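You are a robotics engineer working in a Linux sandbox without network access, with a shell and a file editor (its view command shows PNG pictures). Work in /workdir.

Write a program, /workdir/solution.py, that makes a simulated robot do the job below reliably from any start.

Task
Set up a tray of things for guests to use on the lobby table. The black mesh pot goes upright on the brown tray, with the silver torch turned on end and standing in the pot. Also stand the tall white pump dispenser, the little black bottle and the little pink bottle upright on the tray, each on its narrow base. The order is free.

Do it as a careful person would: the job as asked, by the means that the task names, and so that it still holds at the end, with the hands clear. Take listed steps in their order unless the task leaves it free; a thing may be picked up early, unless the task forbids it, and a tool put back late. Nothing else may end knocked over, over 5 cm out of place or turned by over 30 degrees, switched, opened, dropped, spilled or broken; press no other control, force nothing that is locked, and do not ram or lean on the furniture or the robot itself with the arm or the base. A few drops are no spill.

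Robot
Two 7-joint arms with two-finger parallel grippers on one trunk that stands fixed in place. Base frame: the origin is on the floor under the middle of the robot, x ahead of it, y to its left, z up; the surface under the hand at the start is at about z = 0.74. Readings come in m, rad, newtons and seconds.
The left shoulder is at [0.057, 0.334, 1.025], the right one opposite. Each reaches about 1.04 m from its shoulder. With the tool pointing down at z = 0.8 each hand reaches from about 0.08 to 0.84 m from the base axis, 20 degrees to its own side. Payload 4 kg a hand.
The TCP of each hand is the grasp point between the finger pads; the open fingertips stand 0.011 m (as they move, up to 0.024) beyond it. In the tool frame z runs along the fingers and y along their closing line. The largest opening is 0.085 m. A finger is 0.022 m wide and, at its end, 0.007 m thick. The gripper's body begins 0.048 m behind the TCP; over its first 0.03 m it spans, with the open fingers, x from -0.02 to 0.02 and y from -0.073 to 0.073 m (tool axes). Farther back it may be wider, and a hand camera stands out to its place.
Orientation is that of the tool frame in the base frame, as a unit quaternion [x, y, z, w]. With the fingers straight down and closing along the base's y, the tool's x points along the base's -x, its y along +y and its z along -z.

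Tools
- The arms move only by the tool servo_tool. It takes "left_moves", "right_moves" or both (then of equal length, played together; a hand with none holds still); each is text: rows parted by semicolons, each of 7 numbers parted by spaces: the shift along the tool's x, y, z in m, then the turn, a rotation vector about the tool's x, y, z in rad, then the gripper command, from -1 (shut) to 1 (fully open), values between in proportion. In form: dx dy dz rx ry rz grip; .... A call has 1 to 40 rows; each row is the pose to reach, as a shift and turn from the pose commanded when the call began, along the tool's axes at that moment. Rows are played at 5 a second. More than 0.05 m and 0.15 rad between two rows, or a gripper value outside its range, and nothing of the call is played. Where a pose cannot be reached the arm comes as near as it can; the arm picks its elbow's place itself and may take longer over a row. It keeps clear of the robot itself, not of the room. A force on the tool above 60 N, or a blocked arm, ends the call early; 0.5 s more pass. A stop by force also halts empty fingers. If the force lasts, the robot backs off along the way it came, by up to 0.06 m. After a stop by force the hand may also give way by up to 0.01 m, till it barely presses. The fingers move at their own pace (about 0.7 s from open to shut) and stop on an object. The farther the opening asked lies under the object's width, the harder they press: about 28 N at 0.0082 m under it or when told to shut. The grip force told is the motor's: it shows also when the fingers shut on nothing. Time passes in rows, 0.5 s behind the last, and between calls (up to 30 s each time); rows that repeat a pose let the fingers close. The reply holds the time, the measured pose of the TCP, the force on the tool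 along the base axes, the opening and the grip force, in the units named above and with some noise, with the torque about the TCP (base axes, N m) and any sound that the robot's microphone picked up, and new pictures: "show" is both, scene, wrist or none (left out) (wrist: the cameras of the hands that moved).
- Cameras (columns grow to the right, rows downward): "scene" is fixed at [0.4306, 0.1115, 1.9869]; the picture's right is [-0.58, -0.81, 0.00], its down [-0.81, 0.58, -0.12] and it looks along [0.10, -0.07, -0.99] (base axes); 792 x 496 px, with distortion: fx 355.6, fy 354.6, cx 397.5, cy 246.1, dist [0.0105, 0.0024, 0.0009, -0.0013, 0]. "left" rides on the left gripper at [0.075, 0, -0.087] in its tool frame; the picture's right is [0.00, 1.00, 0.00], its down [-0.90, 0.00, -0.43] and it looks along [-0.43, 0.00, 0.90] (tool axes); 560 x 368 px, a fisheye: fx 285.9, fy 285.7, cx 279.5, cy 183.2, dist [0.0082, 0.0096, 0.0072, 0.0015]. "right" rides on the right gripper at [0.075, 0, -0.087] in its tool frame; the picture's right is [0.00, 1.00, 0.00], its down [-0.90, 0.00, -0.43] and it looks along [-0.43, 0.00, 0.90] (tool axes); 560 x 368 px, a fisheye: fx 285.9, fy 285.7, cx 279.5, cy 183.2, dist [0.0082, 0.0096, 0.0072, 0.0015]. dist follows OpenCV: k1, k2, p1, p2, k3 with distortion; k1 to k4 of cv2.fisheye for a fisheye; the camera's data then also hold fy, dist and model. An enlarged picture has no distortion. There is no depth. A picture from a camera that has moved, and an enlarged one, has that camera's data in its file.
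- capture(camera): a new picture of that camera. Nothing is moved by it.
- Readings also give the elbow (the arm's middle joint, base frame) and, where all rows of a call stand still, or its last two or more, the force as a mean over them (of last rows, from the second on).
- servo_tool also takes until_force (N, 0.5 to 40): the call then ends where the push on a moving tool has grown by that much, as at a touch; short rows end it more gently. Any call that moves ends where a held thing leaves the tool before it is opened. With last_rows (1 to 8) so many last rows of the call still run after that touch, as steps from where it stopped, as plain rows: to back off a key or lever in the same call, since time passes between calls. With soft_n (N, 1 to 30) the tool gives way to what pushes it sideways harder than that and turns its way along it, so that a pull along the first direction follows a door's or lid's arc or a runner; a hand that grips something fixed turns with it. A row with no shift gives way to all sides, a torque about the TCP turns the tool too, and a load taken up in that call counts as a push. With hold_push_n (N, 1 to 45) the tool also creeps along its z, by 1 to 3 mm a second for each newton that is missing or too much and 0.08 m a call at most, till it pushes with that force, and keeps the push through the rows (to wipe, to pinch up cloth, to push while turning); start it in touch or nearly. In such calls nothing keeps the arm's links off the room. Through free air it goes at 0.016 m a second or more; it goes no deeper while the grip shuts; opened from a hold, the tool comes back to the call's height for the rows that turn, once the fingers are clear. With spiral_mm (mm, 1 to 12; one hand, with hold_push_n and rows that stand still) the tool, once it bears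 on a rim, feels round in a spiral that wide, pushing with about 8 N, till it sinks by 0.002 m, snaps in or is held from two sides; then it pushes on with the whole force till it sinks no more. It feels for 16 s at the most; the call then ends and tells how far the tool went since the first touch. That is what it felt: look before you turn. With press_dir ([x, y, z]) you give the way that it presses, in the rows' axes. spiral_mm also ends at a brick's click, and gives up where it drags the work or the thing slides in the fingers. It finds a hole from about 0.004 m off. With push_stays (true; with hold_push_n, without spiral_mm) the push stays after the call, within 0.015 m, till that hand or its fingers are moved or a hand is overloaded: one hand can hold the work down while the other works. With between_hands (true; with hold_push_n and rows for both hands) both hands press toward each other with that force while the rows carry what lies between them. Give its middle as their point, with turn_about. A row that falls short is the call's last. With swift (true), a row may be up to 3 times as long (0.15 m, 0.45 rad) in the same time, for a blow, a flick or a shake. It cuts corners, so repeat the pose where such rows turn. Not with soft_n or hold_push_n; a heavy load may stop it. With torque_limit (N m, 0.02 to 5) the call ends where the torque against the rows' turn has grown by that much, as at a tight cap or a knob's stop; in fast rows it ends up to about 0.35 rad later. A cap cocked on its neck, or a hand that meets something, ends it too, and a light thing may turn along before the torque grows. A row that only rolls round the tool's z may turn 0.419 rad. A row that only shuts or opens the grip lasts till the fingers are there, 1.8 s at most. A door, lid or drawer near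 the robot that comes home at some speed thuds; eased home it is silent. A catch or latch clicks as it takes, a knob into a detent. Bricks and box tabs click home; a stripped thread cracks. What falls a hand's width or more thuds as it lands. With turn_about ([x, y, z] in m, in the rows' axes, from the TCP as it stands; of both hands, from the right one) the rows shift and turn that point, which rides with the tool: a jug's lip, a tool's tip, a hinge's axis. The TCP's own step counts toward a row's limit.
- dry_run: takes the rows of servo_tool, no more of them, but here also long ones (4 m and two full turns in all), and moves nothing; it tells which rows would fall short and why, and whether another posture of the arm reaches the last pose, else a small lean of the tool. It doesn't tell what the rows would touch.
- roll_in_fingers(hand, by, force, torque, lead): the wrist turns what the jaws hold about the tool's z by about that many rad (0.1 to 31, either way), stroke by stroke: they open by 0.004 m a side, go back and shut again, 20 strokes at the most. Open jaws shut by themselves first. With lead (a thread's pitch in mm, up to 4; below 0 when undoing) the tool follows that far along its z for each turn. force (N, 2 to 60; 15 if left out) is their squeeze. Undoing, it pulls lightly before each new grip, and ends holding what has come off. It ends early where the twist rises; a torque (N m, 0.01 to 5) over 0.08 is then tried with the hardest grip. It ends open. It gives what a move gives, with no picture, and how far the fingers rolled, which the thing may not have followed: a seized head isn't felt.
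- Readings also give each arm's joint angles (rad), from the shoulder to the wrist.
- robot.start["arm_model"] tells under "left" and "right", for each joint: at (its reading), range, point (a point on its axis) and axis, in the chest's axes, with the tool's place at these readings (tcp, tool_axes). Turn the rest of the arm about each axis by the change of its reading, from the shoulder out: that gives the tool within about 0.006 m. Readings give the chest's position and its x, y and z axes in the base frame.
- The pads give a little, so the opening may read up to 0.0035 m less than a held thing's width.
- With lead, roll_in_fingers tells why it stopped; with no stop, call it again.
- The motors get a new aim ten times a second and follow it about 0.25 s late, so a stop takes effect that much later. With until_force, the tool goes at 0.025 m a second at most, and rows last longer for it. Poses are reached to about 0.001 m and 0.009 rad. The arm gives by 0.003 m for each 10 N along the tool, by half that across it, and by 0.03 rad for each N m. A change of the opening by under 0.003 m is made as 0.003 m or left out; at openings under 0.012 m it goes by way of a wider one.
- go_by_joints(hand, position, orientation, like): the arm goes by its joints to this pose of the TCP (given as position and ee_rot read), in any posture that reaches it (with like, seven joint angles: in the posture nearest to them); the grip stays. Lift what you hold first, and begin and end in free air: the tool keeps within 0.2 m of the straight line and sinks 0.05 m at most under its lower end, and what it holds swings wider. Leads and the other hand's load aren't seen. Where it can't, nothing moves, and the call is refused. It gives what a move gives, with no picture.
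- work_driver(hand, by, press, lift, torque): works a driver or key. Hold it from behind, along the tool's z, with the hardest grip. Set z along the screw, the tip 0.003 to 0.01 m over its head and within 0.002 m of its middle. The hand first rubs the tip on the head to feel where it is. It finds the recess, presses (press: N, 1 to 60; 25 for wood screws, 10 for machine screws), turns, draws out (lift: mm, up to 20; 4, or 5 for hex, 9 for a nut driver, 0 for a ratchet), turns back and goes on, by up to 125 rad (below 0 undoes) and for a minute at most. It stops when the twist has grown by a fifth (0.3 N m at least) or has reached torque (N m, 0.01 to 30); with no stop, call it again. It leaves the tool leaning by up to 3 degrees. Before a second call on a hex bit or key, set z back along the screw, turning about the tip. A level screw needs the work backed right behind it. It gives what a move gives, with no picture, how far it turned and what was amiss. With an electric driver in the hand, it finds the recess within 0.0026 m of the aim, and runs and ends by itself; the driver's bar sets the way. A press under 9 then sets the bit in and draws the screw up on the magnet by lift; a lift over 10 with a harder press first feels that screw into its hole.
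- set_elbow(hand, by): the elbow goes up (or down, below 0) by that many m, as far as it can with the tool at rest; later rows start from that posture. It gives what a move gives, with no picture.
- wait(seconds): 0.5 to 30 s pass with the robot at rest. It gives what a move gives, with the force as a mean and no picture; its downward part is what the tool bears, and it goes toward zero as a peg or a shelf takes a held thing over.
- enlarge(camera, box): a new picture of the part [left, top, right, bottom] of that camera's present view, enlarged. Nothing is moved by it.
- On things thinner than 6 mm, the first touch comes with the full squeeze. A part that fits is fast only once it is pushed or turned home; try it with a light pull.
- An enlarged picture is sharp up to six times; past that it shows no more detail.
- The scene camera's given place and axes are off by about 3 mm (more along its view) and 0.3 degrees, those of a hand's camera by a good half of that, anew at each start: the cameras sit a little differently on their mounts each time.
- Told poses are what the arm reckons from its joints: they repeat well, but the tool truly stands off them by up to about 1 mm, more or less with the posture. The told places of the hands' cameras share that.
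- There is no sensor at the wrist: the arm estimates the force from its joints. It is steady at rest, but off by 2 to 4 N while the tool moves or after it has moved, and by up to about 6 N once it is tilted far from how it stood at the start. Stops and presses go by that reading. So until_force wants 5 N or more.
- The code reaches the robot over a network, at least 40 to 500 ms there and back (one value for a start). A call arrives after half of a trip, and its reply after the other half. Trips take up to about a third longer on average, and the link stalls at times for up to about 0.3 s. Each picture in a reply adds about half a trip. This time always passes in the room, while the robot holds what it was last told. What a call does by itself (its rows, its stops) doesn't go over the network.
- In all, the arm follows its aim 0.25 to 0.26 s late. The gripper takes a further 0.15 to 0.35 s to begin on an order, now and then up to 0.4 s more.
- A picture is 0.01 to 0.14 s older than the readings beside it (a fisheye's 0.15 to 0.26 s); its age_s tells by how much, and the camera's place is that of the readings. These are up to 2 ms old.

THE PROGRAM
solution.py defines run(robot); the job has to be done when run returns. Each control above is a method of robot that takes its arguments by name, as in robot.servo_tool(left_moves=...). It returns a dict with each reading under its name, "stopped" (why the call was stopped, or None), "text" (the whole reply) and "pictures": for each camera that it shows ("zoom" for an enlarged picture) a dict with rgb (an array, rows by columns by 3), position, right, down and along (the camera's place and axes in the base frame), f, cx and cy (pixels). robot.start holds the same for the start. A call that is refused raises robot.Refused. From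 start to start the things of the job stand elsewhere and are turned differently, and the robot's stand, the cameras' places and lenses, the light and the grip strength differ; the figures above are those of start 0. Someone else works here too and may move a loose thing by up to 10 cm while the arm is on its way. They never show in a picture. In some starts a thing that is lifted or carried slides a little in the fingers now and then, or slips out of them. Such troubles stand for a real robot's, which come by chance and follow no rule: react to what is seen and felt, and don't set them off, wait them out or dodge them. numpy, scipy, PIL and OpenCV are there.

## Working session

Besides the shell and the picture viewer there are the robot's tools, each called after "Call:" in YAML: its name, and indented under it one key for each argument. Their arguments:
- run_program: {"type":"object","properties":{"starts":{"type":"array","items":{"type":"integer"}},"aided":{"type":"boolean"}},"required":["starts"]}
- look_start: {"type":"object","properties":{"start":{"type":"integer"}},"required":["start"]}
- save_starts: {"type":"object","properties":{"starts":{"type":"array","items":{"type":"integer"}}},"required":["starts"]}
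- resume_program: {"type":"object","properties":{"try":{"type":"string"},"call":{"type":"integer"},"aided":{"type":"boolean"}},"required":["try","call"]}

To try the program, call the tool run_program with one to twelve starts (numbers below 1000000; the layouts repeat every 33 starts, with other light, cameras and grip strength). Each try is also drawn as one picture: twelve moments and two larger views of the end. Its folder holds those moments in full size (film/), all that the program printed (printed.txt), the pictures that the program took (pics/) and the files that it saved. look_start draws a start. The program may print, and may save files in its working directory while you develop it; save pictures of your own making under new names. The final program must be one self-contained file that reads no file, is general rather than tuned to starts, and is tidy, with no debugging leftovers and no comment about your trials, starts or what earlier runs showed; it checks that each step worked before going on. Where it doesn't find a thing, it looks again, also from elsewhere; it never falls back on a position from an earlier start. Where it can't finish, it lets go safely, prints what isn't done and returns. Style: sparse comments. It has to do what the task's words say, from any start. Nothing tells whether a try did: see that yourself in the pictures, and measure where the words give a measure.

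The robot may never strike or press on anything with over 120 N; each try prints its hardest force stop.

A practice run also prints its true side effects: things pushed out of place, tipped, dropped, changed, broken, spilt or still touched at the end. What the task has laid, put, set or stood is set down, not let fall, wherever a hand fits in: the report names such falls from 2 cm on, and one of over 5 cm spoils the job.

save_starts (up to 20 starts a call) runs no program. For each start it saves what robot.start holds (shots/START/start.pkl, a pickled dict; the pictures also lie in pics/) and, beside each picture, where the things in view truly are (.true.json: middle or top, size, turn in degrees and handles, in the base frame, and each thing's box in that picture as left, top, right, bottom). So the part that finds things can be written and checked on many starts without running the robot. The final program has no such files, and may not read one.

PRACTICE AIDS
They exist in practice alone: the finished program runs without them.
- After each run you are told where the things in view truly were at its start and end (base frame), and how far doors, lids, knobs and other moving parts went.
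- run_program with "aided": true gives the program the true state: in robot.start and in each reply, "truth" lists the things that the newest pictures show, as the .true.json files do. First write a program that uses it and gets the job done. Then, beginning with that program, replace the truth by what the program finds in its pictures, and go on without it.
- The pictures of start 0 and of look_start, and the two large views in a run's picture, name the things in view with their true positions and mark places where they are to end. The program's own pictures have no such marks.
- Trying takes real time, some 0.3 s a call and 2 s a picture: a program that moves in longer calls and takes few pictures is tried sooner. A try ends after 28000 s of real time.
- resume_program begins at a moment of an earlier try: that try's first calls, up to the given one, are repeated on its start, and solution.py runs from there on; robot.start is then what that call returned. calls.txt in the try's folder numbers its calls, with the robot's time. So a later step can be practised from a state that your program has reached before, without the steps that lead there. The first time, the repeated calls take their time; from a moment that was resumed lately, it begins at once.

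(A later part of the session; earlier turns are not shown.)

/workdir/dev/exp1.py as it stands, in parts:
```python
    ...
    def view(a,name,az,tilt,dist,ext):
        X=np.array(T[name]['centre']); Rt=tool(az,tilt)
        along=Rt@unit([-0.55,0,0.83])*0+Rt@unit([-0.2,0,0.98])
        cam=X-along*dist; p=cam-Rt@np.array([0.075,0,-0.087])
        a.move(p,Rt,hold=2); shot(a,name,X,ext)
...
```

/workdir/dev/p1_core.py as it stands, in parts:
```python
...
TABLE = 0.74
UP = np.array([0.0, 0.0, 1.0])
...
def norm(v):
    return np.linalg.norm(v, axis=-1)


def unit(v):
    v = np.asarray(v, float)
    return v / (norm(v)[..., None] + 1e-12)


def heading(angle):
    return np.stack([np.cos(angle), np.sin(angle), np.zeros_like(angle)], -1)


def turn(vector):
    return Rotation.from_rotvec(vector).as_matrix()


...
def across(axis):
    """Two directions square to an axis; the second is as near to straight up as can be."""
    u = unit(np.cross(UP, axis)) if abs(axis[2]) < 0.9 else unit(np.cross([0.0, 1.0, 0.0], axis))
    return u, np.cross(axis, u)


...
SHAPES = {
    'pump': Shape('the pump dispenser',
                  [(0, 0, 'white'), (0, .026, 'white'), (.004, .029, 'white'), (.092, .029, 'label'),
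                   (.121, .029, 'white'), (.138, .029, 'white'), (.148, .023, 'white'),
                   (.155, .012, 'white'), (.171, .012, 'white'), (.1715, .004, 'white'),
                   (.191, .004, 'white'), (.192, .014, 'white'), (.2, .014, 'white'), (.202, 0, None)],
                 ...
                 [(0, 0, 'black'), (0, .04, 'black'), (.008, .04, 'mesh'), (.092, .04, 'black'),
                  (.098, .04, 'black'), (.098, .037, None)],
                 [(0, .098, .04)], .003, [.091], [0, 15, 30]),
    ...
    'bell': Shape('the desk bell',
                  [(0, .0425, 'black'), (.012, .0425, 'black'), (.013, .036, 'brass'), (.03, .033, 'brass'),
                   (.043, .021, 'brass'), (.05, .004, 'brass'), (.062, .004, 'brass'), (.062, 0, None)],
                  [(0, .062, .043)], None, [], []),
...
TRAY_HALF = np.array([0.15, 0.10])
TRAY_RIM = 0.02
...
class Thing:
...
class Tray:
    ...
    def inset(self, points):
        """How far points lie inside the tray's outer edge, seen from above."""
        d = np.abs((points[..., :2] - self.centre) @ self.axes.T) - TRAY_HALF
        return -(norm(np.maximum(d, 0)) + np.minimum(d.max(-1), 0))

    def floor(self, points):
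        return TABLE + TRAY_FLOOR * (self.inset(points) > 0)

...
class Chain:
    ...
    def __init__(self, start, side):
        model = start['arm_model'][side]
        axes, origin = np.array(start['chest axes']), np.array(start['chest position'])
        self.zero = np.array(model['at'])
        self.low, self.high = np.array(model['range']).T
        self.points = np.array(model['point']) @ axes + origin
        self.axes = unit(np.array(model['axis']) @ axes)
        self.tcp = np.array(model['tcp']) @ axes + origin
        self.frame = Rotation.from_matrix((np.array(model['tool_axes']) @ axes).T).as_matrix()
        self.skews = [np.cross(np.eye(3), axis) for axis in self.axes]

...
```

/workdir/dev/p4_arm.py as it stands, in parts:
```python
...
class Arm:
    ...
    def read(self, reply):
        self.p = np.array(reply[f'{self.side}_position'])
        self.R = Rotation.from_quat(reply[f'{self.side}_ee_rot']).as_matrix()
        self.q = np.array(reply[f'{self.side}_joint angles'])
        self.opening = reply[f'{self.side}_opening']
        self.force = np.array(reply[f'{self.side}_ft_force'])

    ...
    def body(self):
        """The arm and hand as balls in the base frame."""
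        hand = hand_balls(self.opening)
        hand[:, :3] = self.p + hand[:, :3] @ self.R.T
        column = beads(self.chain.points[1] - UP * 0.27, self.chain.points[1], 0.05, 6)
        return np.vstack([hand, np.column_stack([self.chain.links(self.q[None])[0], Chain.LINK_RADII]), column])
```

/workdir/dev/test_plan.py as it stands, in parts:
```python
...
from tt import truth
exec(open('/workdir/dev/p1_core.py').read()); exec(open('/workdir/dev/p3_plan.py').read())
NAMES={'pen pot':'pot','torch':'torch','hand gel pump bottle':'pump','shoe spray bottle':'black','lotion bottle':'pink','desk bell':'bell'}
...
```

View /workdir/v/a.png

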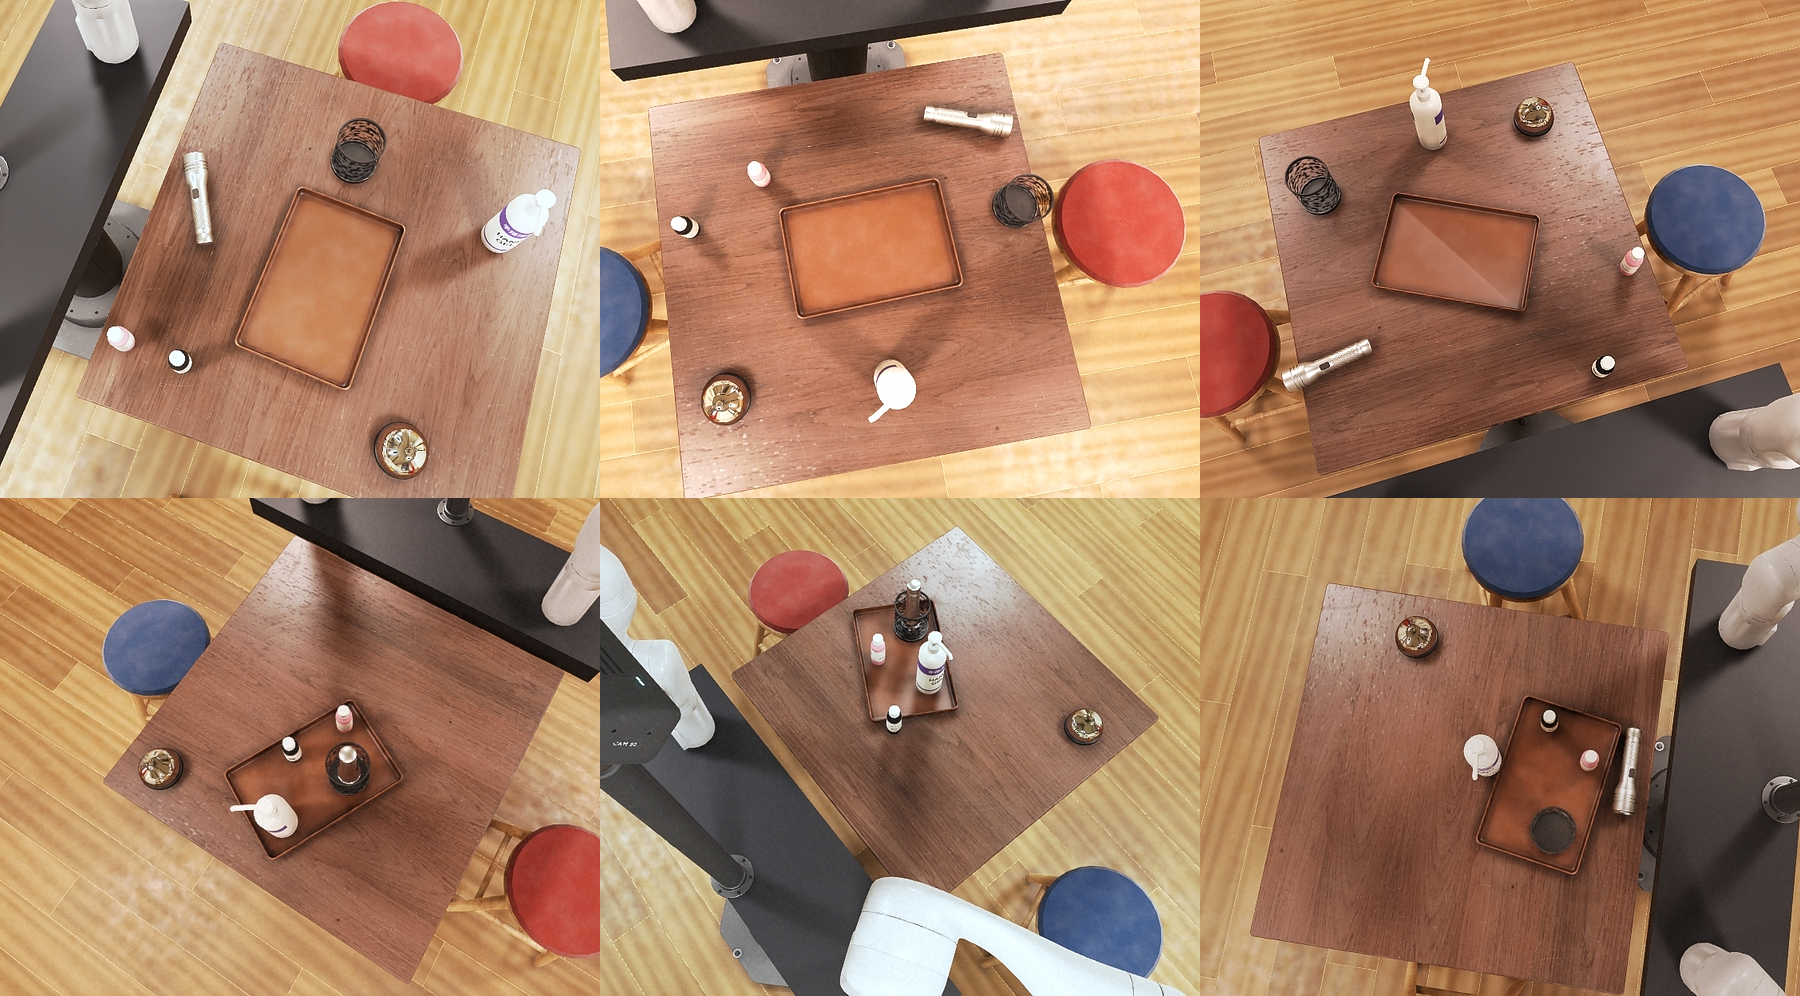

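```bash
cd /workdir; python3 - <<'E'
s=open('dev/p1_core.py').read()
s=s.replace("(.098, .04, 'black'), (.098, .037, None)]","(.098, .04, 'black'), (.098, .0368, 'mesh'), (.098, 0, None)]")
s=s.replace("""[(0, .0425, 'black'), (.012, .0425, 'black'), (.013, .036, 'brass'), (.03, .033, 'brass'),
                   (.043, .021, 'brass'), (.05, .004, 'brass'), (.062, .004, 'brass'), (.062, 0, None)]""",
"""[(0, 0, 'walnut'), (0, .0425, 'walnut'), (.012, .0425, 'walnut'), (.016, .034, 'brass'),
                   (.03, .032, 'brass'), (.043, .021, 'brass'), (.05, .004, 'brass'), (.062, 0, None)]""")
open('dev/p1_core.py','w').write(s)
E
cat > dev/p2_vision.py <<'E'


# ---------------------------------------------------------------- seeing

COLOURS = {'table': (165, 115, 95), 'white': (235, 230, 220), 'label': (190, 175, 210), 'black': (50, 48, 46),
           'pink': (235, 170, 185), 'silver': (215, 205, 190), 'mesh': (100, 75, 65),
           'brass': (170, 150, 110), 'walnut': (90, 55, 35)}
AZIMUTHS = (np.arange(28) + 0.5) * 2 * np.pi / 28

Pattern = namedtuple('Pattern', 'edges normals contrasts edge_weights faces colours face_weights seen')
Sighting = namedtuple('Sighting', 'score seen thing')


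def ramp(x, low, high):
    return np.clip((x - low) / (high - low), 0, 1)


def blur(image, sigma):
    return cv2.GaussianBlur(image, (0, 0), sigma)


class View:
    """A picture with its camera, how much each pixel looks like each colour, and the robot that hides things."""

    def __init__(self, picture, robot_balls):
        self.eye, self.focal = np.array(picture['position']), picture['f']
        self.axes = np.column_stack([picture[k] for k in ('right', 'down', 'along')]).astype(np.float32)
        self.picture, self.robot_balls = picture, robot_balls
        self.rgb = blur(picture['rgb'].astype(np.float32), 0.7)
        r, g, b = cv2.split(self.rgb)
        warmth = (r - b) / (r + b + 20)
        pink = ramp((b - g) / (r + 1), -.065, -.015) * ramp((r - g) / (r + 1), .06, .14) * ramp(g, 70, 105)
        pale = ramp(warmth, .22, .1) * ramp(g, 85, 145) * (1 - pink)
        black = ramp(r, 135, 90) * ramp(r - b, 42, 18)
        sigma = 0.004 * self.focal / max(0.2, self.eye[2] - TABLE)
        rough = np.sqrt(blur((g - blur(g, sigma)) ** 2, sigma))
        self.maps = {'white': pale, 'label': np.maximum(pale, ramp(b - g, 0, 15)), 'black': black, 'pink': pink,
                     'silver': ramp(warmth, .25, .12) * ramp(g, 70, 140) * (1 - pink),
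                     'mesh': ramp(blur(black, sigma), 0, .45), 'walnut': ramp(g, 115, 70),
                     'brass': ramp(rough, 12, 32) * ramp(blur((g - b) / (r + 20), sigma), .06, .13)}

    def project(self, points):
        picture = self.picture
        x, y, z = np.moveaxis((points - self.eye).astype(np.float32) @ self.axes, -1, 0)
        if picture.get('model') == 'fisheye':
            r = np.hypot(x, y) + 1e-9
            angle = np.arctan2(r, z)
            scale = angle * np.polyval(np.float32([*picture['dist'][::-1], 1]), angle * angle) / r
            a, b = x * scale, y * scale
        else:
            a, b = x / np.maximum(z, 1e-3), y / np.maximum(z, 1e-3)
            if 'dist' in picture:
                k1, k2, p1, p2, k3 = picture['dist']
                r2 = a * a + b * b
                scale = 1 + r2 * (k1 + r2 * (k2 + r2 * k3))
                a, b = (a * scale + 2 * p1 * a * b + p2 * (r2 + 2 * a * a),
                        b * scale + 2 * p2 * a * b + p1 * (r2 + 2 * b * b))
        return (np.float32(a * self.focal + picture['cx']),
                np.float32(b * picture.get('fy', self.focal) + picture['cy']))

    def sample(self, image, points):
        return cv2.remap(image, *self.project(points), cv2.INTER_LINEAR, borderMode=cv2.BORDER_REPLICATE)

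    def shows(self, points, others=()):
        """Which points are in the picture, with neither the robot nor one of the other things before them."""
        u, v = self.project(points)
        rows, columns = self.rgb.shape[:2]
        balls = [self.robot_balls]
        for thing in others:
            heights = np.arange(0.015, thing.length, 0.015)
            radii = np.interp(heights, *np.array([o[:2] for o in thing.shape.outline]).T)
            balls.append(np.column_stack([thing.base + np.outer(heights, thing.axis), radii]))
        balls = np.vstack(balls)
        balls = balls[norm(balls[:, :3] - self.eye) > balls[:, 3] + 0.015]
        offsets, ranges = balls[:, :3] - self.eye, norm(points - self.eye)
        along = unit(points - self.eye) @ offsets.T
        hidden = (np.sum(offsets ** 2, 1) - along ** 2 < balls[:, 3] ** 2) & (along > 0) & (along < ranges[:, None])
        return (u > 2) & (u < columns - 3) & (v > 2) & (v < rows - 3) & ~hidden.any(1)

    def pattern(self, thing, others=()):
        """The edges and the coloured faces that the thing would show in this picture."""
        outline = thing.shape.outline
        profile = np.array([o[:2] for o in outline], float)
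        height = (self.eye - thing.base) @ thing.axis
        toward = self.eye - thing.base - height * thing.axis
        u = unit(toward) if norm(toward) > 1e-6 else across(thing.axis)[0]
        v = np.cross(thing.axis, u)

        def radial(angles):
            return np.outer(np.cos(angles), u) + np.outer(np.sin(angles), v)

        def surface(s, r, directions):
            return thing.base + thing.axis * s + directions * r

        ring, tangents = radial(AZIMUTHS), radial(AZIMUTHS + np.pi / 2)
        edges, faces, fronts = [], [], []
        for (s0, r0), (s1, r1), (_, _, colour) in zip(profile, profile[1:], outline):
            length = np.hypot(s1 - s0, r1 - r0)
            nr, ns = (s1 - s0) / length, (r0 - r1) / length
            lean, lift = nr * norm(toward), ns * (height - s0) - nr * r0
            facing = lean * np.cos(AZIMUTHS) + lift
            fronts.append(facing > 0)
            count = int(length / 0.008) + 1
            for t in (np.arange(count) + 0.5) / count:
                s, r = s0 + t * (s1 - s0), r0 + t * (r1 - r0)
                faces += [(point, colour, weight * r * length / count)
                          for point, weight in zip(surface(s, r, ring[::2]), facing[::2]) if weight > 0]
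                if abs(lift) < abs(lean):
                    for d in radial(np.arccos(-lift / lean) * np.array([1, -1])):
                        edges.append((surface(s, r, d), (thing.axis * nr - d * ns) * length / count,
                                      -(d * nr + thing.axis * ns), colour, 'table'))
        for i in range(1, len(profile) - 1):
            (s, r), before, after = profile[i], profile[i - 1] - profile[i], profile[i + 1] - profile[i]
            convex = after[0] * before[1] - after[1] * before[0] < 0
            for d, tangent, below, above in zip(ring, tangents, fronts[i - 1], fronts[i]):
                colours = outline[i - 1][2] if below else 'table', outline[i][2] if above else 'table'
                if colours[0] != colours[1] and (convex or below == above):
                    inward, colours = (before, colours) if below else (after, colours[::-1])
                    edges.append((surface(s, r, d), tangent * r * 2 * np.pi / len(ring),
                                  thing.axis * inward[0] + d * inward[1], *colours))

        def unhidden(points):
            ray = points[:, None] + unit(self.eye - points)[:, None] * np.geomspace(.004, .13, 12)[:, None]
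            s = (ray - thing.base) @ thing.axis
            r = norm(ray - thing.base - s[..., None] * thing.axis)
            return ~(r < np.interp(s, *profile.T, left=0, right=0) - 0.0007).any(1)

        points, strokes, inward = (np.array([e[k] for e in edges]) for k in range(3))
        normals = np.cross(strokes, unit(self.eye - points))
        weights = norm(normals) * unhidden(points)
        normals = unit(normals) * np.sign(np.sum(normals * inward, 1))[:, None]
        contrasts = unit([np.subtract(COLOURS[e[3]], COLOURS[e[4]]) for e in edges])
        keep = (weights > 0) & self.shows(points, others)
        spots, colours, areas = (np.array([f[k] for f in faces]) for k in range(3))
        shown = unhidden(spots) & self.shows(spots, others)
        return Pattern(points[keep], normals[keep], contrasts[keep], weights[keep],
                       spots[shown], colours[shown], areas[shown], weights[keep].sum() / weights.sum())

    def match(self, pattern, turns, shifts, reach):
        """How well the pattern fits, from 0 to 1, after each of the given motions."""
        if len(pattern.edges) < 6 or len(pattern.faces) < 3:
            return np.zeros(len(shifts))

        def moved(points):
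            return points @ turns.transpose(0, 2, 1) + shifts[:, None]

        step = pattern.normals * np.maximum(reach, 1.3 * norm(pattern.edges - self.eye) / self.focal)[:, None]
        jump = self.sample(self.rgb, moved(pattern.edges + step)) - self.sample(self.rgb, moved(pattern.edges - step))
        size = norm(jump) + 1e-6
        edge = size ** 2 / (size ** 2 + 36 ** 2) * (0.65 + 0.35 * np.sum(jump * pattern.contrasts, -1) / size)
        colour, total = 0, 0
        for name in np.unique(pattern.colours):
            mine = pattern.colours == name
            areas = pattern.face_weights[mine]
            colour += self.sample(self.maps[name], moved(pattern.faces[mine])) @ areas / np.sqrt(areas.sum())
            total += np.sqrt(areas.sum())
        return (edge @ pattern.edge_weights / pattern.edge_weights.sum()) ** 0.6 * (0.1 + 0.9 * colour / total) ** 0.4

    def rate(self, thing, others=()):
        pattern = self.pattern(thing, others)
        return Sighting(self.match(pattern, np.eye(3)[None], np.zeros((1, 3)), 0)[0], pattern.seen, thing)

    def fit(self, thing, slides, swings=(), others=(), pivot=None):
        """Moves the thing to its best fit: by up to each vector in slides, and each turn in swings."""
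        count = {1: 21, 2: 9, 3: 7}.get(len(slides) + len(swings), 5)
        grid = np.array(list(product(np.linspace(-1, 1, count), repeat=len(slides) + len(swings))))
        grid = grid[np.argsort(norm(grid), kind='stable')]
        slides, swings = np.reshape(slides, (-1, 3)), np.reshape(swings, (-1, 3))
        while True:
            centre = thing.middle if pivot is None else pivot
            turns = turn(grid[:, len(slides):] @ swings)
            shifts = grid[:, :len(slides)] @ slides + centre - turns @ centre
            step = 2 * norm(slides).max() / (count - 1)
            best = self.match(self.pattern(thing, others), turns, shifts, min(0.7 * step, 0.003)).argmax()
            thing = Thing(thing.name, turns[best] @ thing.base + shifts[best], turns[best] @ thing.axis)
            if step < 0.0008:
                return self.rate(thing, others)
            slides, swings = slides * 0.42, swings * 0.42

    def fit_resting(self, thing, tray, span, others=()):
        """The best fit near a pose, for a thing that stands or lies on the table or the tray."""
        flat = np.eye(3)[:2] * span
        swings = [] if thing.upright else [UP * min(0.25, 14 * span)]
        sighting = self.fit(thing, flat, swings, others)
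        settled = rest(thing.name, sighting.thing.middle, sighting.thing.axis, tray)
        if norm(settled.base - sighting.thing.base) > 0.002:
            sighting = self.fit(settled, flat / span * 0.005, swings, others)
        return sighting

    def propose(self, name, area, tray, lying, count):
        """Poses within the area where the thing's colours lie along its axis and not beside it."""
        xs, ys = (np.arange(low, high, 0.008 if lying else 0.005) for low, high in area)
        places = np.stack([*np.meshgrid(xs, ys), np.zeros((len(ys), len(xs)))], -1)
        places[..., 2] = (tray.floor(places) if tray else TABLE) - TABLE
        sigma = 0.003 * self.focal / norm(places[len(ys) // 2, len(xs) // 2] + UP * TABLE - self.eye)
        axes = heading(np.radians(np.arange(0, 360, 12))) if lying else [UP]
        maps, found = {}, []
        for axis in axes:
            thing = rest(name, np.zeros(3), axis, None)
            heights, radii = np.array([o[:2] for o in thing.shape.outline]).T
            aside = unit(np.cross(places + thing.middle - self.eye, thing.axis))
            total = 0
            for s in np.linspace(0.06, 0.94, 7) * thing.length:
                colour = thing.shape.outline[np.searchsorted(heights, s) - 1][2]
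                if not lying:
                    colour = {'black': 'black', 'pink': 'pink'}.get(name, colour) if s < .07 else colour
                if colour not in maps:
                    maps[colour] = blur(self.maps[colour], sigma)
                centre, flank = places + thing.base + thing.axis * s, aside * (np.interp(s, heights, radii) + 0.009)
                inner = aside * np.interp(s, heights, radii) * 0.72
                left, right, *on = (self.sample(maps[colour], centre + d) for d in (flank, -flank, inner, -inner))
                total = total + on[0] + on[1] + self.sample(maps[colour], centre) - left - right
            peaks = total == cv2.dilate(total, np.ones((5, 5)))
            for i in np.argsort(-total[peaks])[:count]:
                found.append((total[peaks][i], rest(name, places[peaks][i], axis, tray)))
        chosen = []
        for _, thing in sorted(found, key=lambda x: -x[0]):
            if len(chosen) < count and all(norm(thing.middle - c.middle) > 0.018 or thing.axis @ c.axis < 0.9
                                           for c in chosen):
                chosen.append(thing)
        return chosen

    def search(self, name, area, tray, lying, others=(), count=6):
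        """The best sighting of a standing or of a lying thing within the area."""
        sightings = [self.fit_resting(thing, tray, 0.012, others)
                     for thing in self.propose(name, area, tray, lying, count)]
        return max((s for s in sightings if s.seen > 0.4), key=lambda s: s.score, default=Sighting(0, 0, None))

    def find_tray(self, area, others=()):
        """The tray's pose, from the lines of its rim; with the score of its weakest side."""
        pixel = 0.002
        xs, ys = (np.arange(low - 0.19, high + 0.19, pixel) for low, high in area)
        plane = np.stack([*np.meshgrid(xs, ys), np.full((len(ys), len(xs)), TABLE + 0.016)], -1)
        red = np.log(self.sample(self.rgb[..., 0].copy(), plane) + 25)
        coarse = plane[::4, ::4]
        shown = np.array([self.shows(row, others) for row in coarse], np.float32)
        shown = cv2.resize(shown, None, fx=4, fy=4)[:len(ys), :len(xs)]
        gx, gy = cv2.Sobel(red, -1, 1, 0) / 8, cv2.Sobel(red, -1, 0, 1) / 8
        total = blur(gx * gx + gy * gy, 1.2) + 0.035 ** 2
        lines = [blur(gx * gx - gy * gy, 1.2) / total * shown, blur(2 * gx * gy, 1.2) / total * shown]
        best = (-1, 0, None)

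        def sides(yaw):
            axes = Tray((0, 0), yaw).axes
            half = TRAY_HALF - 0.003
            for k, sign in product((0, 1), (-1, 1)):
                run = np.linspace(-1, 1, 30)[:, None] * (half[1 - k] - 0.015) * axes[1 - k]
                yield (run + sign * half[k] * axes[k]) / pixel, 1 - 2 * k

        def rate(yaw, columns, rows):
            along = lines[0] * np.float32(np.cos(2 * yaw)) + lines[1] * np.float32(np.sin(2 * yaw))
            means, seen = [], []
            for offsets, sign in sides(yaw):
                at = np.float32(columns[:, None] + offsets[:, 0]), np.float32(rows[:, None] + offsets[:, 1])
                means.append(sign * cv2.remap(along, *at, cv2.INTER_LINEAR).mean(1))
                seen.append(cv2.remap(shown, *at, cv2.INTER_LINEAR).mean(1))
            weakest = np.min((means + 0.03 * np.ones(1)) / (np.array(seen) + 0.1), 0)
            return (np.mean(means, 0) / (np.mean(seen, 0) + 0.05) + weakest) / 2, np.mean(seen, 0)

        columns, rows = (a.ravel() for a in np.meshgrid(np.arange(95, len(xs) - 94, 3.), np.arange(95, len(ys) - 94, 3.)))
        yaws = np.radians(np.arange(0, 180, 3))
        for _ in range(2):
            for yaw in yaws:
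                score, seen = rate(yaw, columns, rows)
                i = (score * (seen > 0.4)).argmax()
                if score[i] > best[0] and seen[i] > 0.4:
                    best = score[i], seen[i], Tray((xs[0] + columns[i] * pixel, ys[0] + rows[i] * pixel), yaw)
            if best[2] is None:
                break
            near = (best[2].centre - (xs[0], ys[0]))[:, None] / pixel + np.arange(-4, 4.1, 0.5)
            columns, rows = (a.ravel() for a in np.meshgrid(*near))
            yaws = best[2].yaw + np.radians(np.arange(-3, 3.1, 0.5))
        return Sighting(*best)


def rest(name, middle, axis, tray):
    """The thing at rest with its middle over a place: standing, or lying along the axis on whatever is under it."""
    shape = SHAPES[name]
    length, place = shape.outline[-1][0], middle * (1 - UP)
    if axis[2] > 0.9:
        return Thing(name, place + UP * (tray.floor(place) if tray else TABLE), UP)
    axis = unit(axis * (1 - UP))
    s = np.linspace(0.002, length - 0.002, 21)
    points = place + np.outer(s - length / 2, axis)
    ground = np.full(len(s), TABLE)
    if tray:
        ground = np.where(np.abs(tray.inset(points) - 0.002) < 0.005, TABLE + TRAY_RIM, tray.floor(points))
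    needed = ground + np.interp(s, *np.array([o[:2] for o in shape.outline]).T)
    slopes = np.linspace(-0.5, 0.5, 101)
    heights = (needed - np.outer(slopes, s - 0.42 * length)).max(1)
    slope, height = slopes[heights.argmin()], heights.min()
    axis = unit(axis + UP * slope)
    return Thing(name, place + UP * (height + 0.08 * length * slope) - axis * length / 2, axis)
E
cat > dev/vlib.py <<'E'
import sys,time,pickle,glob,json
for f in ('p1_core','p2_vision','p3_plan','p4_arm'): exec(open(f'/workdir/dev/{f}.py').read())
np.set_printoptions(precision=3,suppress=True,linewidth=200)
NAMES={'pen pot':'pot','torch':'torch','hand gel pump bottle':'pump','shoe spray bottle':'black','lotion bottle':'pink','desk bell':'bell'}
class FakeRobot:
    def __init__(s,st): s.start=st
def true_things(T):
    out={}
    for k,n in NAMES.items():
        t=T.get(k)
        if not t or 'size' not in t: continue
        c=np.array(t['centre']); L=0.171 if n=='pump' else SHAPES[n].outline[-1][0]
        if n=='torch' and t['tilt']<20:
            a=-heading(np.radians(t['yaw'])); a[2]=-0.052; a=unit(a); out[n]=Thing(n,c-[0,0,.0045]-a*.0835,a)
        else: out[n]=Thing(n,c-UP*L/2,UP)
    t=T['guest room tray']; return Tray(t['centre'],np.radians(t['yaw'])),out
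def balls_of(st,arms=None):
    out=[]
    for n in ('left','right'):
        a=Arm(FakeRobot(st),n)
        if arms: a.p,a.R,a.q,a.opening=arms[n]
        out.append(a.body())
    return np.vstack(out)
def draw(im,view,thing,col=(0,255,0),k=1):
    p=view.pattern(thing)
    if len(p.edges)==0: return
    for u,v in zip(*view.project(p.edges)): cv2.circle(im,(int(round((u+.5)*k-.5)),int(round((v+.5)*k-.5))),1,col,-1)
E
cat > dev/ev1.py <<'E'
exec(open('/workdir/dev/vlib.py').read())
AREA=((.17,1.0),(-.46,.46))
for r in sys.argv[1:]:
    log,st=pickle.load(open(f'{r}/log.pkl','rb'))
    for e in log:
        if e['cam']!='overview' or e['tag'] not in('survey','end'): continue
        t0=time.time(); V=View(e['pics'][0],balls_of(st,e['arms'])); tray,T=true_things(e['truth'])
        s=V.find_tray(AREA); o=f"{r[-3:]} {e['tag'][:3]} tray {s.score:.2f} {norm(s.thing.centre-tray.centre)*1000:.0f}mm {(np.degrees(s.thing.yaw-tray.yaw)+90)%180-90:.0f}d"
        for n in SHAPES:
            a=V.search(n,AREA,s.thing,False); b=V.search(n,AREA,s.thing,True) if n!='bell' else Sighting(0,0,None)
            best=max(a,b,key=lambda x:x.score)
            o+=f" |{n} {a.score:.2f}/{b.score:.2f} "+(f"{norm(best.thing.middle-T[n].middle)*1000:.0f}mm" if n in T else '')
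        print(o,f'{time.time()-t0:.0f}s',flush=True)
E
export OMP_NUM_THREADS=1 OPENBLAS_NUM_THREADS=1; python3 dev/ev1.py runs/007* runs/008*10[013] > dev/o1.txt 2>&1 & python3 dev/ev1.py runs/008*10[456] > dev/o2.txt 2>&1; wait; cat dev/o1.txt dev/o2.txt
```

```text
rt3 sur tray 0.84 2mm 0d |pump 0.72/0.44 4mm |pot 0.49/0.48 3mm |torch 0.62/0.68 3mm |black 0.34/0.54 276mm |pink 0.82/0.59 5mm |bell 0.44/0.00 11mm 4s
rt3 end tray 0.83 4mm -0d |pump 0.80/0.43 5mm |pot 0.46/0.48 433mm |torch 0.61/0.45 138mm |black 0.34/0.46 102mm |pink 0.81/0.49 4mm |bell 0.43/0.00 11mm 4s
100 sur tray 0.84 5mm 0d |pump 0.50/0.53 618mm |pot 0.58/0.52 7mm |torch 0.66/0.80 1mm |black 0.37/0.54 324mm |pink 0.75/0.61 5mm |bell 0.47/0.00  4s
100 end tray 0.64 1mm 4d |pump 0.83/0.52 3mm |pot 0.35/0.55 436mm |torch 0.60/0.61 423mm |black 0.36/0.43 359mm |pink 0.72/0.41 118mm |bell 0.47/0.00 10mm 4s
101 sur tray 0.84 2mm 0d |pump 0.75/0.41 3mm |pot 0.57/0.48 3mm |torch 0.62/0.81 4mm |black 0.33/0.58 593mm |pink 0.78/0.60 3mm |bell 0.71/0.00  4s
101 end tray 0.86 3mm 0d |pump 0.77/0.41 3mm |pot 0.45/0.48 558mm |torch 0.64/0.57 4mm |black 0.37/0.46 121mm |pink 0.76/0.46 3mm |bell 0.71/0.00 2mm 4s
103 sur tray 0.79 13mm 0d |pump 0.71/0.53 11mm |pot 0.48/0.63 15mm |torch 0.51/0.74 10mm |black 0.32/0.53 528mm |pink 0.74/0.60 11mm |bell 0.67/0.00  5s
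103 end tray 0.65 13mm 0d |pump 0.74/0.50 9mm |pot 0.52/0.47 15mm |torch 0.64/0.76 10mm |black 0.32/0.53 291mm |pink 0.72/0.58 10mm |bell 0.66/0.00 10mm 6s
104 sur tray 0.83 8mm -0d |pump 0.77/0.47 4mm |pot 0.54/0.48 2mm |torch 0.57/0.78 4mm |black 0.35/0.54 221mm |pink 0.82/0.62 6mm |bell 0.49/0.00  4s
104 end tray 0.75 4mm -0d |pump 0.78/0.47 5mm |pot 0.38/0.48 514mm |torch 0.60/0.56 145mm |black 0.35/0.47 132mm |pink 0.72/0.49 5mm |bell 0.49/0.00 18mm 4s
105 sur tray 0.81 10mm 1d |pump 0.88/0.55 12mm |pot 0.64/0.70 18mm |torch 0.58/0.81 14mm |black 0.80/0.58 12mm |pink 0.73/0.63 221mm |bell 0.66/0.00 14mm 4s
105 end tray 0.53 16mm 0d |pump 0.88/0.68 15mm |pot 0.49/0.51 11mm |torch 0.78/0.70 639mm |black 0.40/0.56 186mm |pink 0.85/0.54 16mm |bell 0.63/0.00 14mm 4s
106 sur tray 0.86 9mm 0d |pump 0.70/0.46 8mm |pot 0.41/0.32 8mm |torch 0.59/0.74 5mm |black 0.29/0.50 441mm |pink 0.80/0.56 5mm |bell 0.66/0.00  4s
106 end tray 0.81 7mm -0d |pump 0.74/0.46 6mm |pot 0.43/0.37 7mm |torch 0.61/0.73 5mm |black 0.29/0.51 192mm |pink 0.74/0.57 6mm |bell 0.66/0.00 6mm 4s
```

```bash
cd /workdir && ls dev runs && cat dev/p1_core.py
```

```text
dev:
aided.py
an2.py
core0.py
dbg1.py
ev1.py
exp1.py
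exp2.py
kin0.py
o1.txt
o2.txt
p1_core.py
p2_vision.py
p3_plan.py
p4_arm.py
prof.py
test_plan.py
test_torch.py
truth.txt
tt.py
vlib.py

runs:
003_start3
004_start3
005_start3
006_start3
007_start3
008_start100
008_start101
008_start103
008_start104
008_start105
008_start106
"""Sets up the guest tray: pump dispenser, pot, torch in the pot, and the two little bottles."""
from collections import namedtuple
from itertools import product

import cv2
import numpy as np
from scipy.spatial.transform import Rotation

TABLE = 0.74
UP = np.array([0.0, 0.0, 1.0])
FULL_OPENING = 0.085
FINGER_BALLS = 16


# ---------------------------------------------------------------- geometry

def norm(v):
    return np.linalg.norm(v, axis=-1)


def unit(v):
    v = np.asarray(v, float)
    return v / (norm(v)[..., None] + 1e-12)


def heading(angle):
    return np.stack([np.cos(angle), np.sin(angle), np.zeros_like(angle)], -1)


def turn(vector):
    return Rotation.from_rotvec(vector).as_matrix()


def turn_of(matrix):
    return Rotation.from_matrix(matrix).as_rotvec()


def align(a, b):
    """The shortest turn that takes direction a to direction b."""
    c = np.cross(a, b)
    return turn(unit(c) * np.arctan2(norm(c), np.sum(a * b, -1))[..., None])


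def across(axis):
    """Two directions square to an axis; the second is as near to straight up as can be."""
    u = unit(np.cross(UP, axis)) if abs(axis[2]) < 0.9 else unit(np.cross([0.0, 1.0, 0.0], axis))
    return u, np.cross(axis, u)


def beads(a, b, radius, count):
    return [(*point, radius) for point in np.linspace(a, b, count)]


# ---------------------------------------------------------------- the things

# All but the tray are round about one axis, which runs from the end that is to be down.
# outline: (height, radius, colour of the stretch that starts here); solid: (from, to, radius).
Shape = namedtuple('Shape', 'title outline solid width grips tilts')


def little_bottle(title, colour):
    outline = [(0, 0, colour), (0, .014, colour), (.003, .016, colour), (.013, .016, 'white'),
               (.055, .016, colour), (.063, .0157, colour), (.076, .009, 'white'),
               (.077, .0108, 'white'), (.094, .0108, 'white'), (.095, 0, None)]
    return Shape(title, outline, [(0, .07, .016), (.07, .095, .011)], .032, [.057], [0, 20, 40, 55])


SHAPES = {
    'pump': Shape('the pump dispenser',
                  [(0, 0, 'white'), (0, .026, 'white'), (.004, .029, 'white'), (.092, .029, 'label'),
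                   (.121, .029, 'white'), (.138, .029, 'white'), (.148, .023, 'white'),
                   (.155, .012, 'white'), (.171, .012, 'white'), (.1715, .004, 'white'),
                   (.191, .004, 'white'), (.192, .014, 'white'), (.2, .014, 'white'), (.202, 0, None)],
                  [(0, .15, .029), (.15, .202, .014), (.183, .199, .053)], .058, [.1, .115], [70, 80]),
    'pot': Shape('the mesh pot',
                 [(0, 0, 'black'), (0, .04, 'black'), (.008, .04, 'mesh'), (.092, .04, 'black'),
                  (.098, .04, 'black'), (.098, .0368, 'mesh'), (.098, 0, None)],
                 [(0, .098, .04)], .003, [.091], [0, 15, 30]),
    'torch': Shape('the torch',
                   [(0, 0, 'silver'), (0, .0215, 'silver'), (.033, .022, 'silver'), (.045, .019, 'silver'),
                    (.062, .014, 'silver'), (.14, .0143, 'silver'), (.165, .013, 'silver'), (.167, 0, None)],
                   [(0, .055, .022), (.055, .167, .0145)], .029, [.122], [35, 50, 65, 80]),
    'black': little_bottle('the black bottle', 'black'),
    'pink': little_bottle('the pink bottle', 'pink'),
    'bell': Shape('the desk bell',
                  [(0, 0, 'walnut'), (0, .0425, 'walnut'), (.012, .0425, 'walnut'), (.016, .034, 'brass'),
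                   (.03, .032, 'brass'), (.043, .021, 'brass'), (.05, .004, 'brass'), (.062, 0, None)],
                  [(0, .062, .043)], None, [], []),
}
POT_WALL = 0.0385
POT_FLOOR = 0.004
TRAY_HALF = np.array([0.15, 0.10])
TRAY_RIM = 0.02
TRAY_FLOOR = 0.004


class Thing:
    def __init__(self, name, base, axis):
        self.name, self.shape = name, SHAPES[name]
        self.base, self.axis = np.array(base, float), unit(axis)
        self.length = self.shape.outline[-1][0]
        self.radius = self.shape.solid[0][2]

    @property
    def middle(self):
        return self.base + self.axis * self.length / 2

    @property
    def upright(self):
        return self.axis[2] > np.cos(np.radians(8))

    def to_tool(self, p, R):
        return Thing(self.name, (self.base - p) @ R, self.axis @ R)

    def from_tool(self, p, R):
        return Thing(self.name, p + R @ self.base, R @ self.axis)

    def cylinders(self):
        return [(self.base + self.axis * (a + b) / 2, self.axis, (b - a) / 2, r) for a, b, r in self.shape.solid]

    def balls(self):
        """Small balls on rings round the thing, for checking its way past the others."""
        u, v = across(self.axis)
        ring = [u * np.cos(a) + v * np.sin(a) for a in np.arange(8) * np.pi / 4]
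        return np.array([(*(self.base + self.axis * s + d * (r - .004)), .004) for a, b, r in self.shape.solid
                         for s in np.linspace(a + .004, b - .004, 1 + int((b - a) / .035 + .5)) for d in ring])


class Tray:
    def __init__(self, centre, yaw):
        self.centre, self.yaw = np.array(centre[:2], float), yaw
        self.axes = np.array([[np.cos(yaw), np.sin(yaw)], [-np.sin(yaw), np.cos(yaw)]])

    def inset(self, points):
        """How far points lie inside the tray's outer edge, seen from above."""
        d = np.abs((points[..., :2] - self.centre) @ self.axes.T) - TRAY_HALF
        return -(norm(np.maximum(d, 0)) + np.minimum(d.max(-1), 0))

    def floor(self, points):
        return TABLE + TRAY_FLOOR * (self.inset(points) > 0)

    def spots(self, radius, step=0.025):
        """Places on the flat of the tray where a thing of that radius stands clear of the rim."""
        u, v = (np.linspace(-h, h, 1 + int(2 * h / step + .5)) for h in TRAY_HALF - radius - 0.026)
        flat = np.array(list(product(u, v))) @ self.axes + self.centre
        return np.column_stack([flat, np.full(len(flat), TABLE + TRAY_FLOOR)])


# ---------------------------------------------------------------- the robot's body

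def finger_reach(opening):
    return 0.024 - 0.013 * (opening / FULL_OPENING) ** 2.4


def hand_balls(opening):
    """The hand as balls (x, y, z, radius) in the tool frame, the fingers first."""
    tip, half = finger_reach(opening), opening / 2
    balls = []
    for side, x in product((-1, 1), (-.006, .006)):
        balls += beads((x, side * (half + .005), tip - .005), (x, side * (half + .007), tip - .032), .006, 4)
    for side in (-1, 1):
        for x in (-.009, .009):
            balls += beads((x, side * (half + .008), tip - .046), (x, side * .014, -.075), .011, 3)
        balls += beads((0, side * (half + .019), tip - .052), (0, side * .056, tip - .094), .015, 3)
        balls += [(0, side * .022, -.085, .022), (.058, side * .03, -.153, .021)]
    balls += [(0, 0, -.066, .017), (.078, 0, -.101, .021), (.05, 0, -.118, .012), (.058, 0, -.153, .021),
              (-.044, 0, -.095, .017), (-.044, 0, -.113, .017)]
    return np.array(balls + beads((0, 0, -.122), (0, 0, -.24), .042, 4))


class Chain:
    """Kinematics of one arm, for many postures at once."""
    LINK_RADII = np.full(15, 0.06)

    def __init__(self, start, side):
        model = start['arm_model'][side]
        axes, origin = np.array(start['chest axes']), np.array(start['chest position'])
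        self.zero = np.array(model['at'])
        self.low, self.high = np.array(model['range']).T
        self.points = np.array(model['point']) @ axes + origin
        self.axes = unit(np.array(model['axis']) @ axes)
        self.tcp = np.array(model['tcp']) @ axes + origin
        self.frame = Rotation.from_matrix((np.array(model['tool_axes']) @ axes).T).as_matrix()
        self.skews = [np.cross(np.eye(3), axis) for axis in self.axes]

    def forward(self, q):
        n = len(q)
        R, t = np.broadcast_to(np.eye(3), (n, 3, 3)), np.zeros((n, 3))
        points, axes = np.empty((n, 7, 3)), np.empty((n, 7, 3))
        for i, K in enumerate(self.skews):
            axes[:, i], points[:, i] = R @ self.axes[i], R @ self.points[i] + t
            a = (q[:, i] - self.zero[i])[:, None, None]
            R = R @ (np.eye(3) + np.sin(a) * K + (1 - np.cos(a)) * (K @ K))
            t = points[:, i] - R @ self.points[i]
        return R @ self.tcp + t, R @ self.frame, points, axes

    def links(self, q):
        """Middles of balls along the upper arm and the forearm."""
        points = self.forward(q)[2]
        upper, fore = np.linspace(points[:, 1], points[:, 3], 8), np.linspace(points[:, 3], points[:, 5], 8)
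        return np.concatenate([upper, fore[1:]]).transpose(1, 0, 2)

    def solve(self, q, p, R, rounds):
        """Least joint motion toward the poses, as the robot does it; also what is left of the error."""
        for _ in range(rounds):
            tcp, frame, points, axes = self.forward(q)
            error = np.concatenate([p - tcp, 0.3 * turn_of(R @ frame.transpose(0, 2, 1))], 1)
            J = np.concatenate([np.cross(axes, tcp[:, None] - points), 0.3 * axes], 2)
            step = (J @ np.linalg.solve(J.transpose(0, 2, 1) @ J + 1e-4 * np.eye(6), error[..., None]))[..., 0]
            step *= np.minimum(1, 0.3 / (np.abs(step).max(1, keepdims=True) + 1e-9))
            q = np.clip(q + step, self.low, self.high)
        return q, norm(error)

    def posture(self, p, R):
        """Elbow-up postures for the poses."""
        reach = p - 0.31 * R[:, :, 2] - self.points[1]
        q = np.tile([0, 0.4, 0, 1.6, 0, 0.6, 0], (len(p), 1))
        q[:, 0] = np.arctan2(reach[:, 1], reach[:, 0]) * np.sign(self.axes[0, 2])
        _, frame, _, axes = self.forward(q)
        camera = (align(R[:, :, 2], frame[:, :, 2]) @ R)[:, :, 0]
        q[:, 6] = np.arctan2(np.sum(np.cross(frame[:, :, 0], camera) * axes[:, 6], 1),
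                             np.sum(frame[:, :, 0] * camera, 1))
        return self.solve(q, p, R, 20)

    def strain(self, q):
        """A cost that grows near the joints' ends, with a stretched arm and with a low elbow."""
        room = np.minimum(q - self.low, self.high - q)
        room[:, 3] = np.minimum(q[:, 3] - 0.15, 2 * (self.high[3] - q[:, 3]))
        elbow = self.forward(q)[2][:, 3, 2]
        return (np.sum(np.maximum(0, 1 - room / 0.5) ** 2, 1) * 3 + 100 * (room.min(1) < 0.06)
                + 10 * np.maximum(0, 1.15 - elbow))
```

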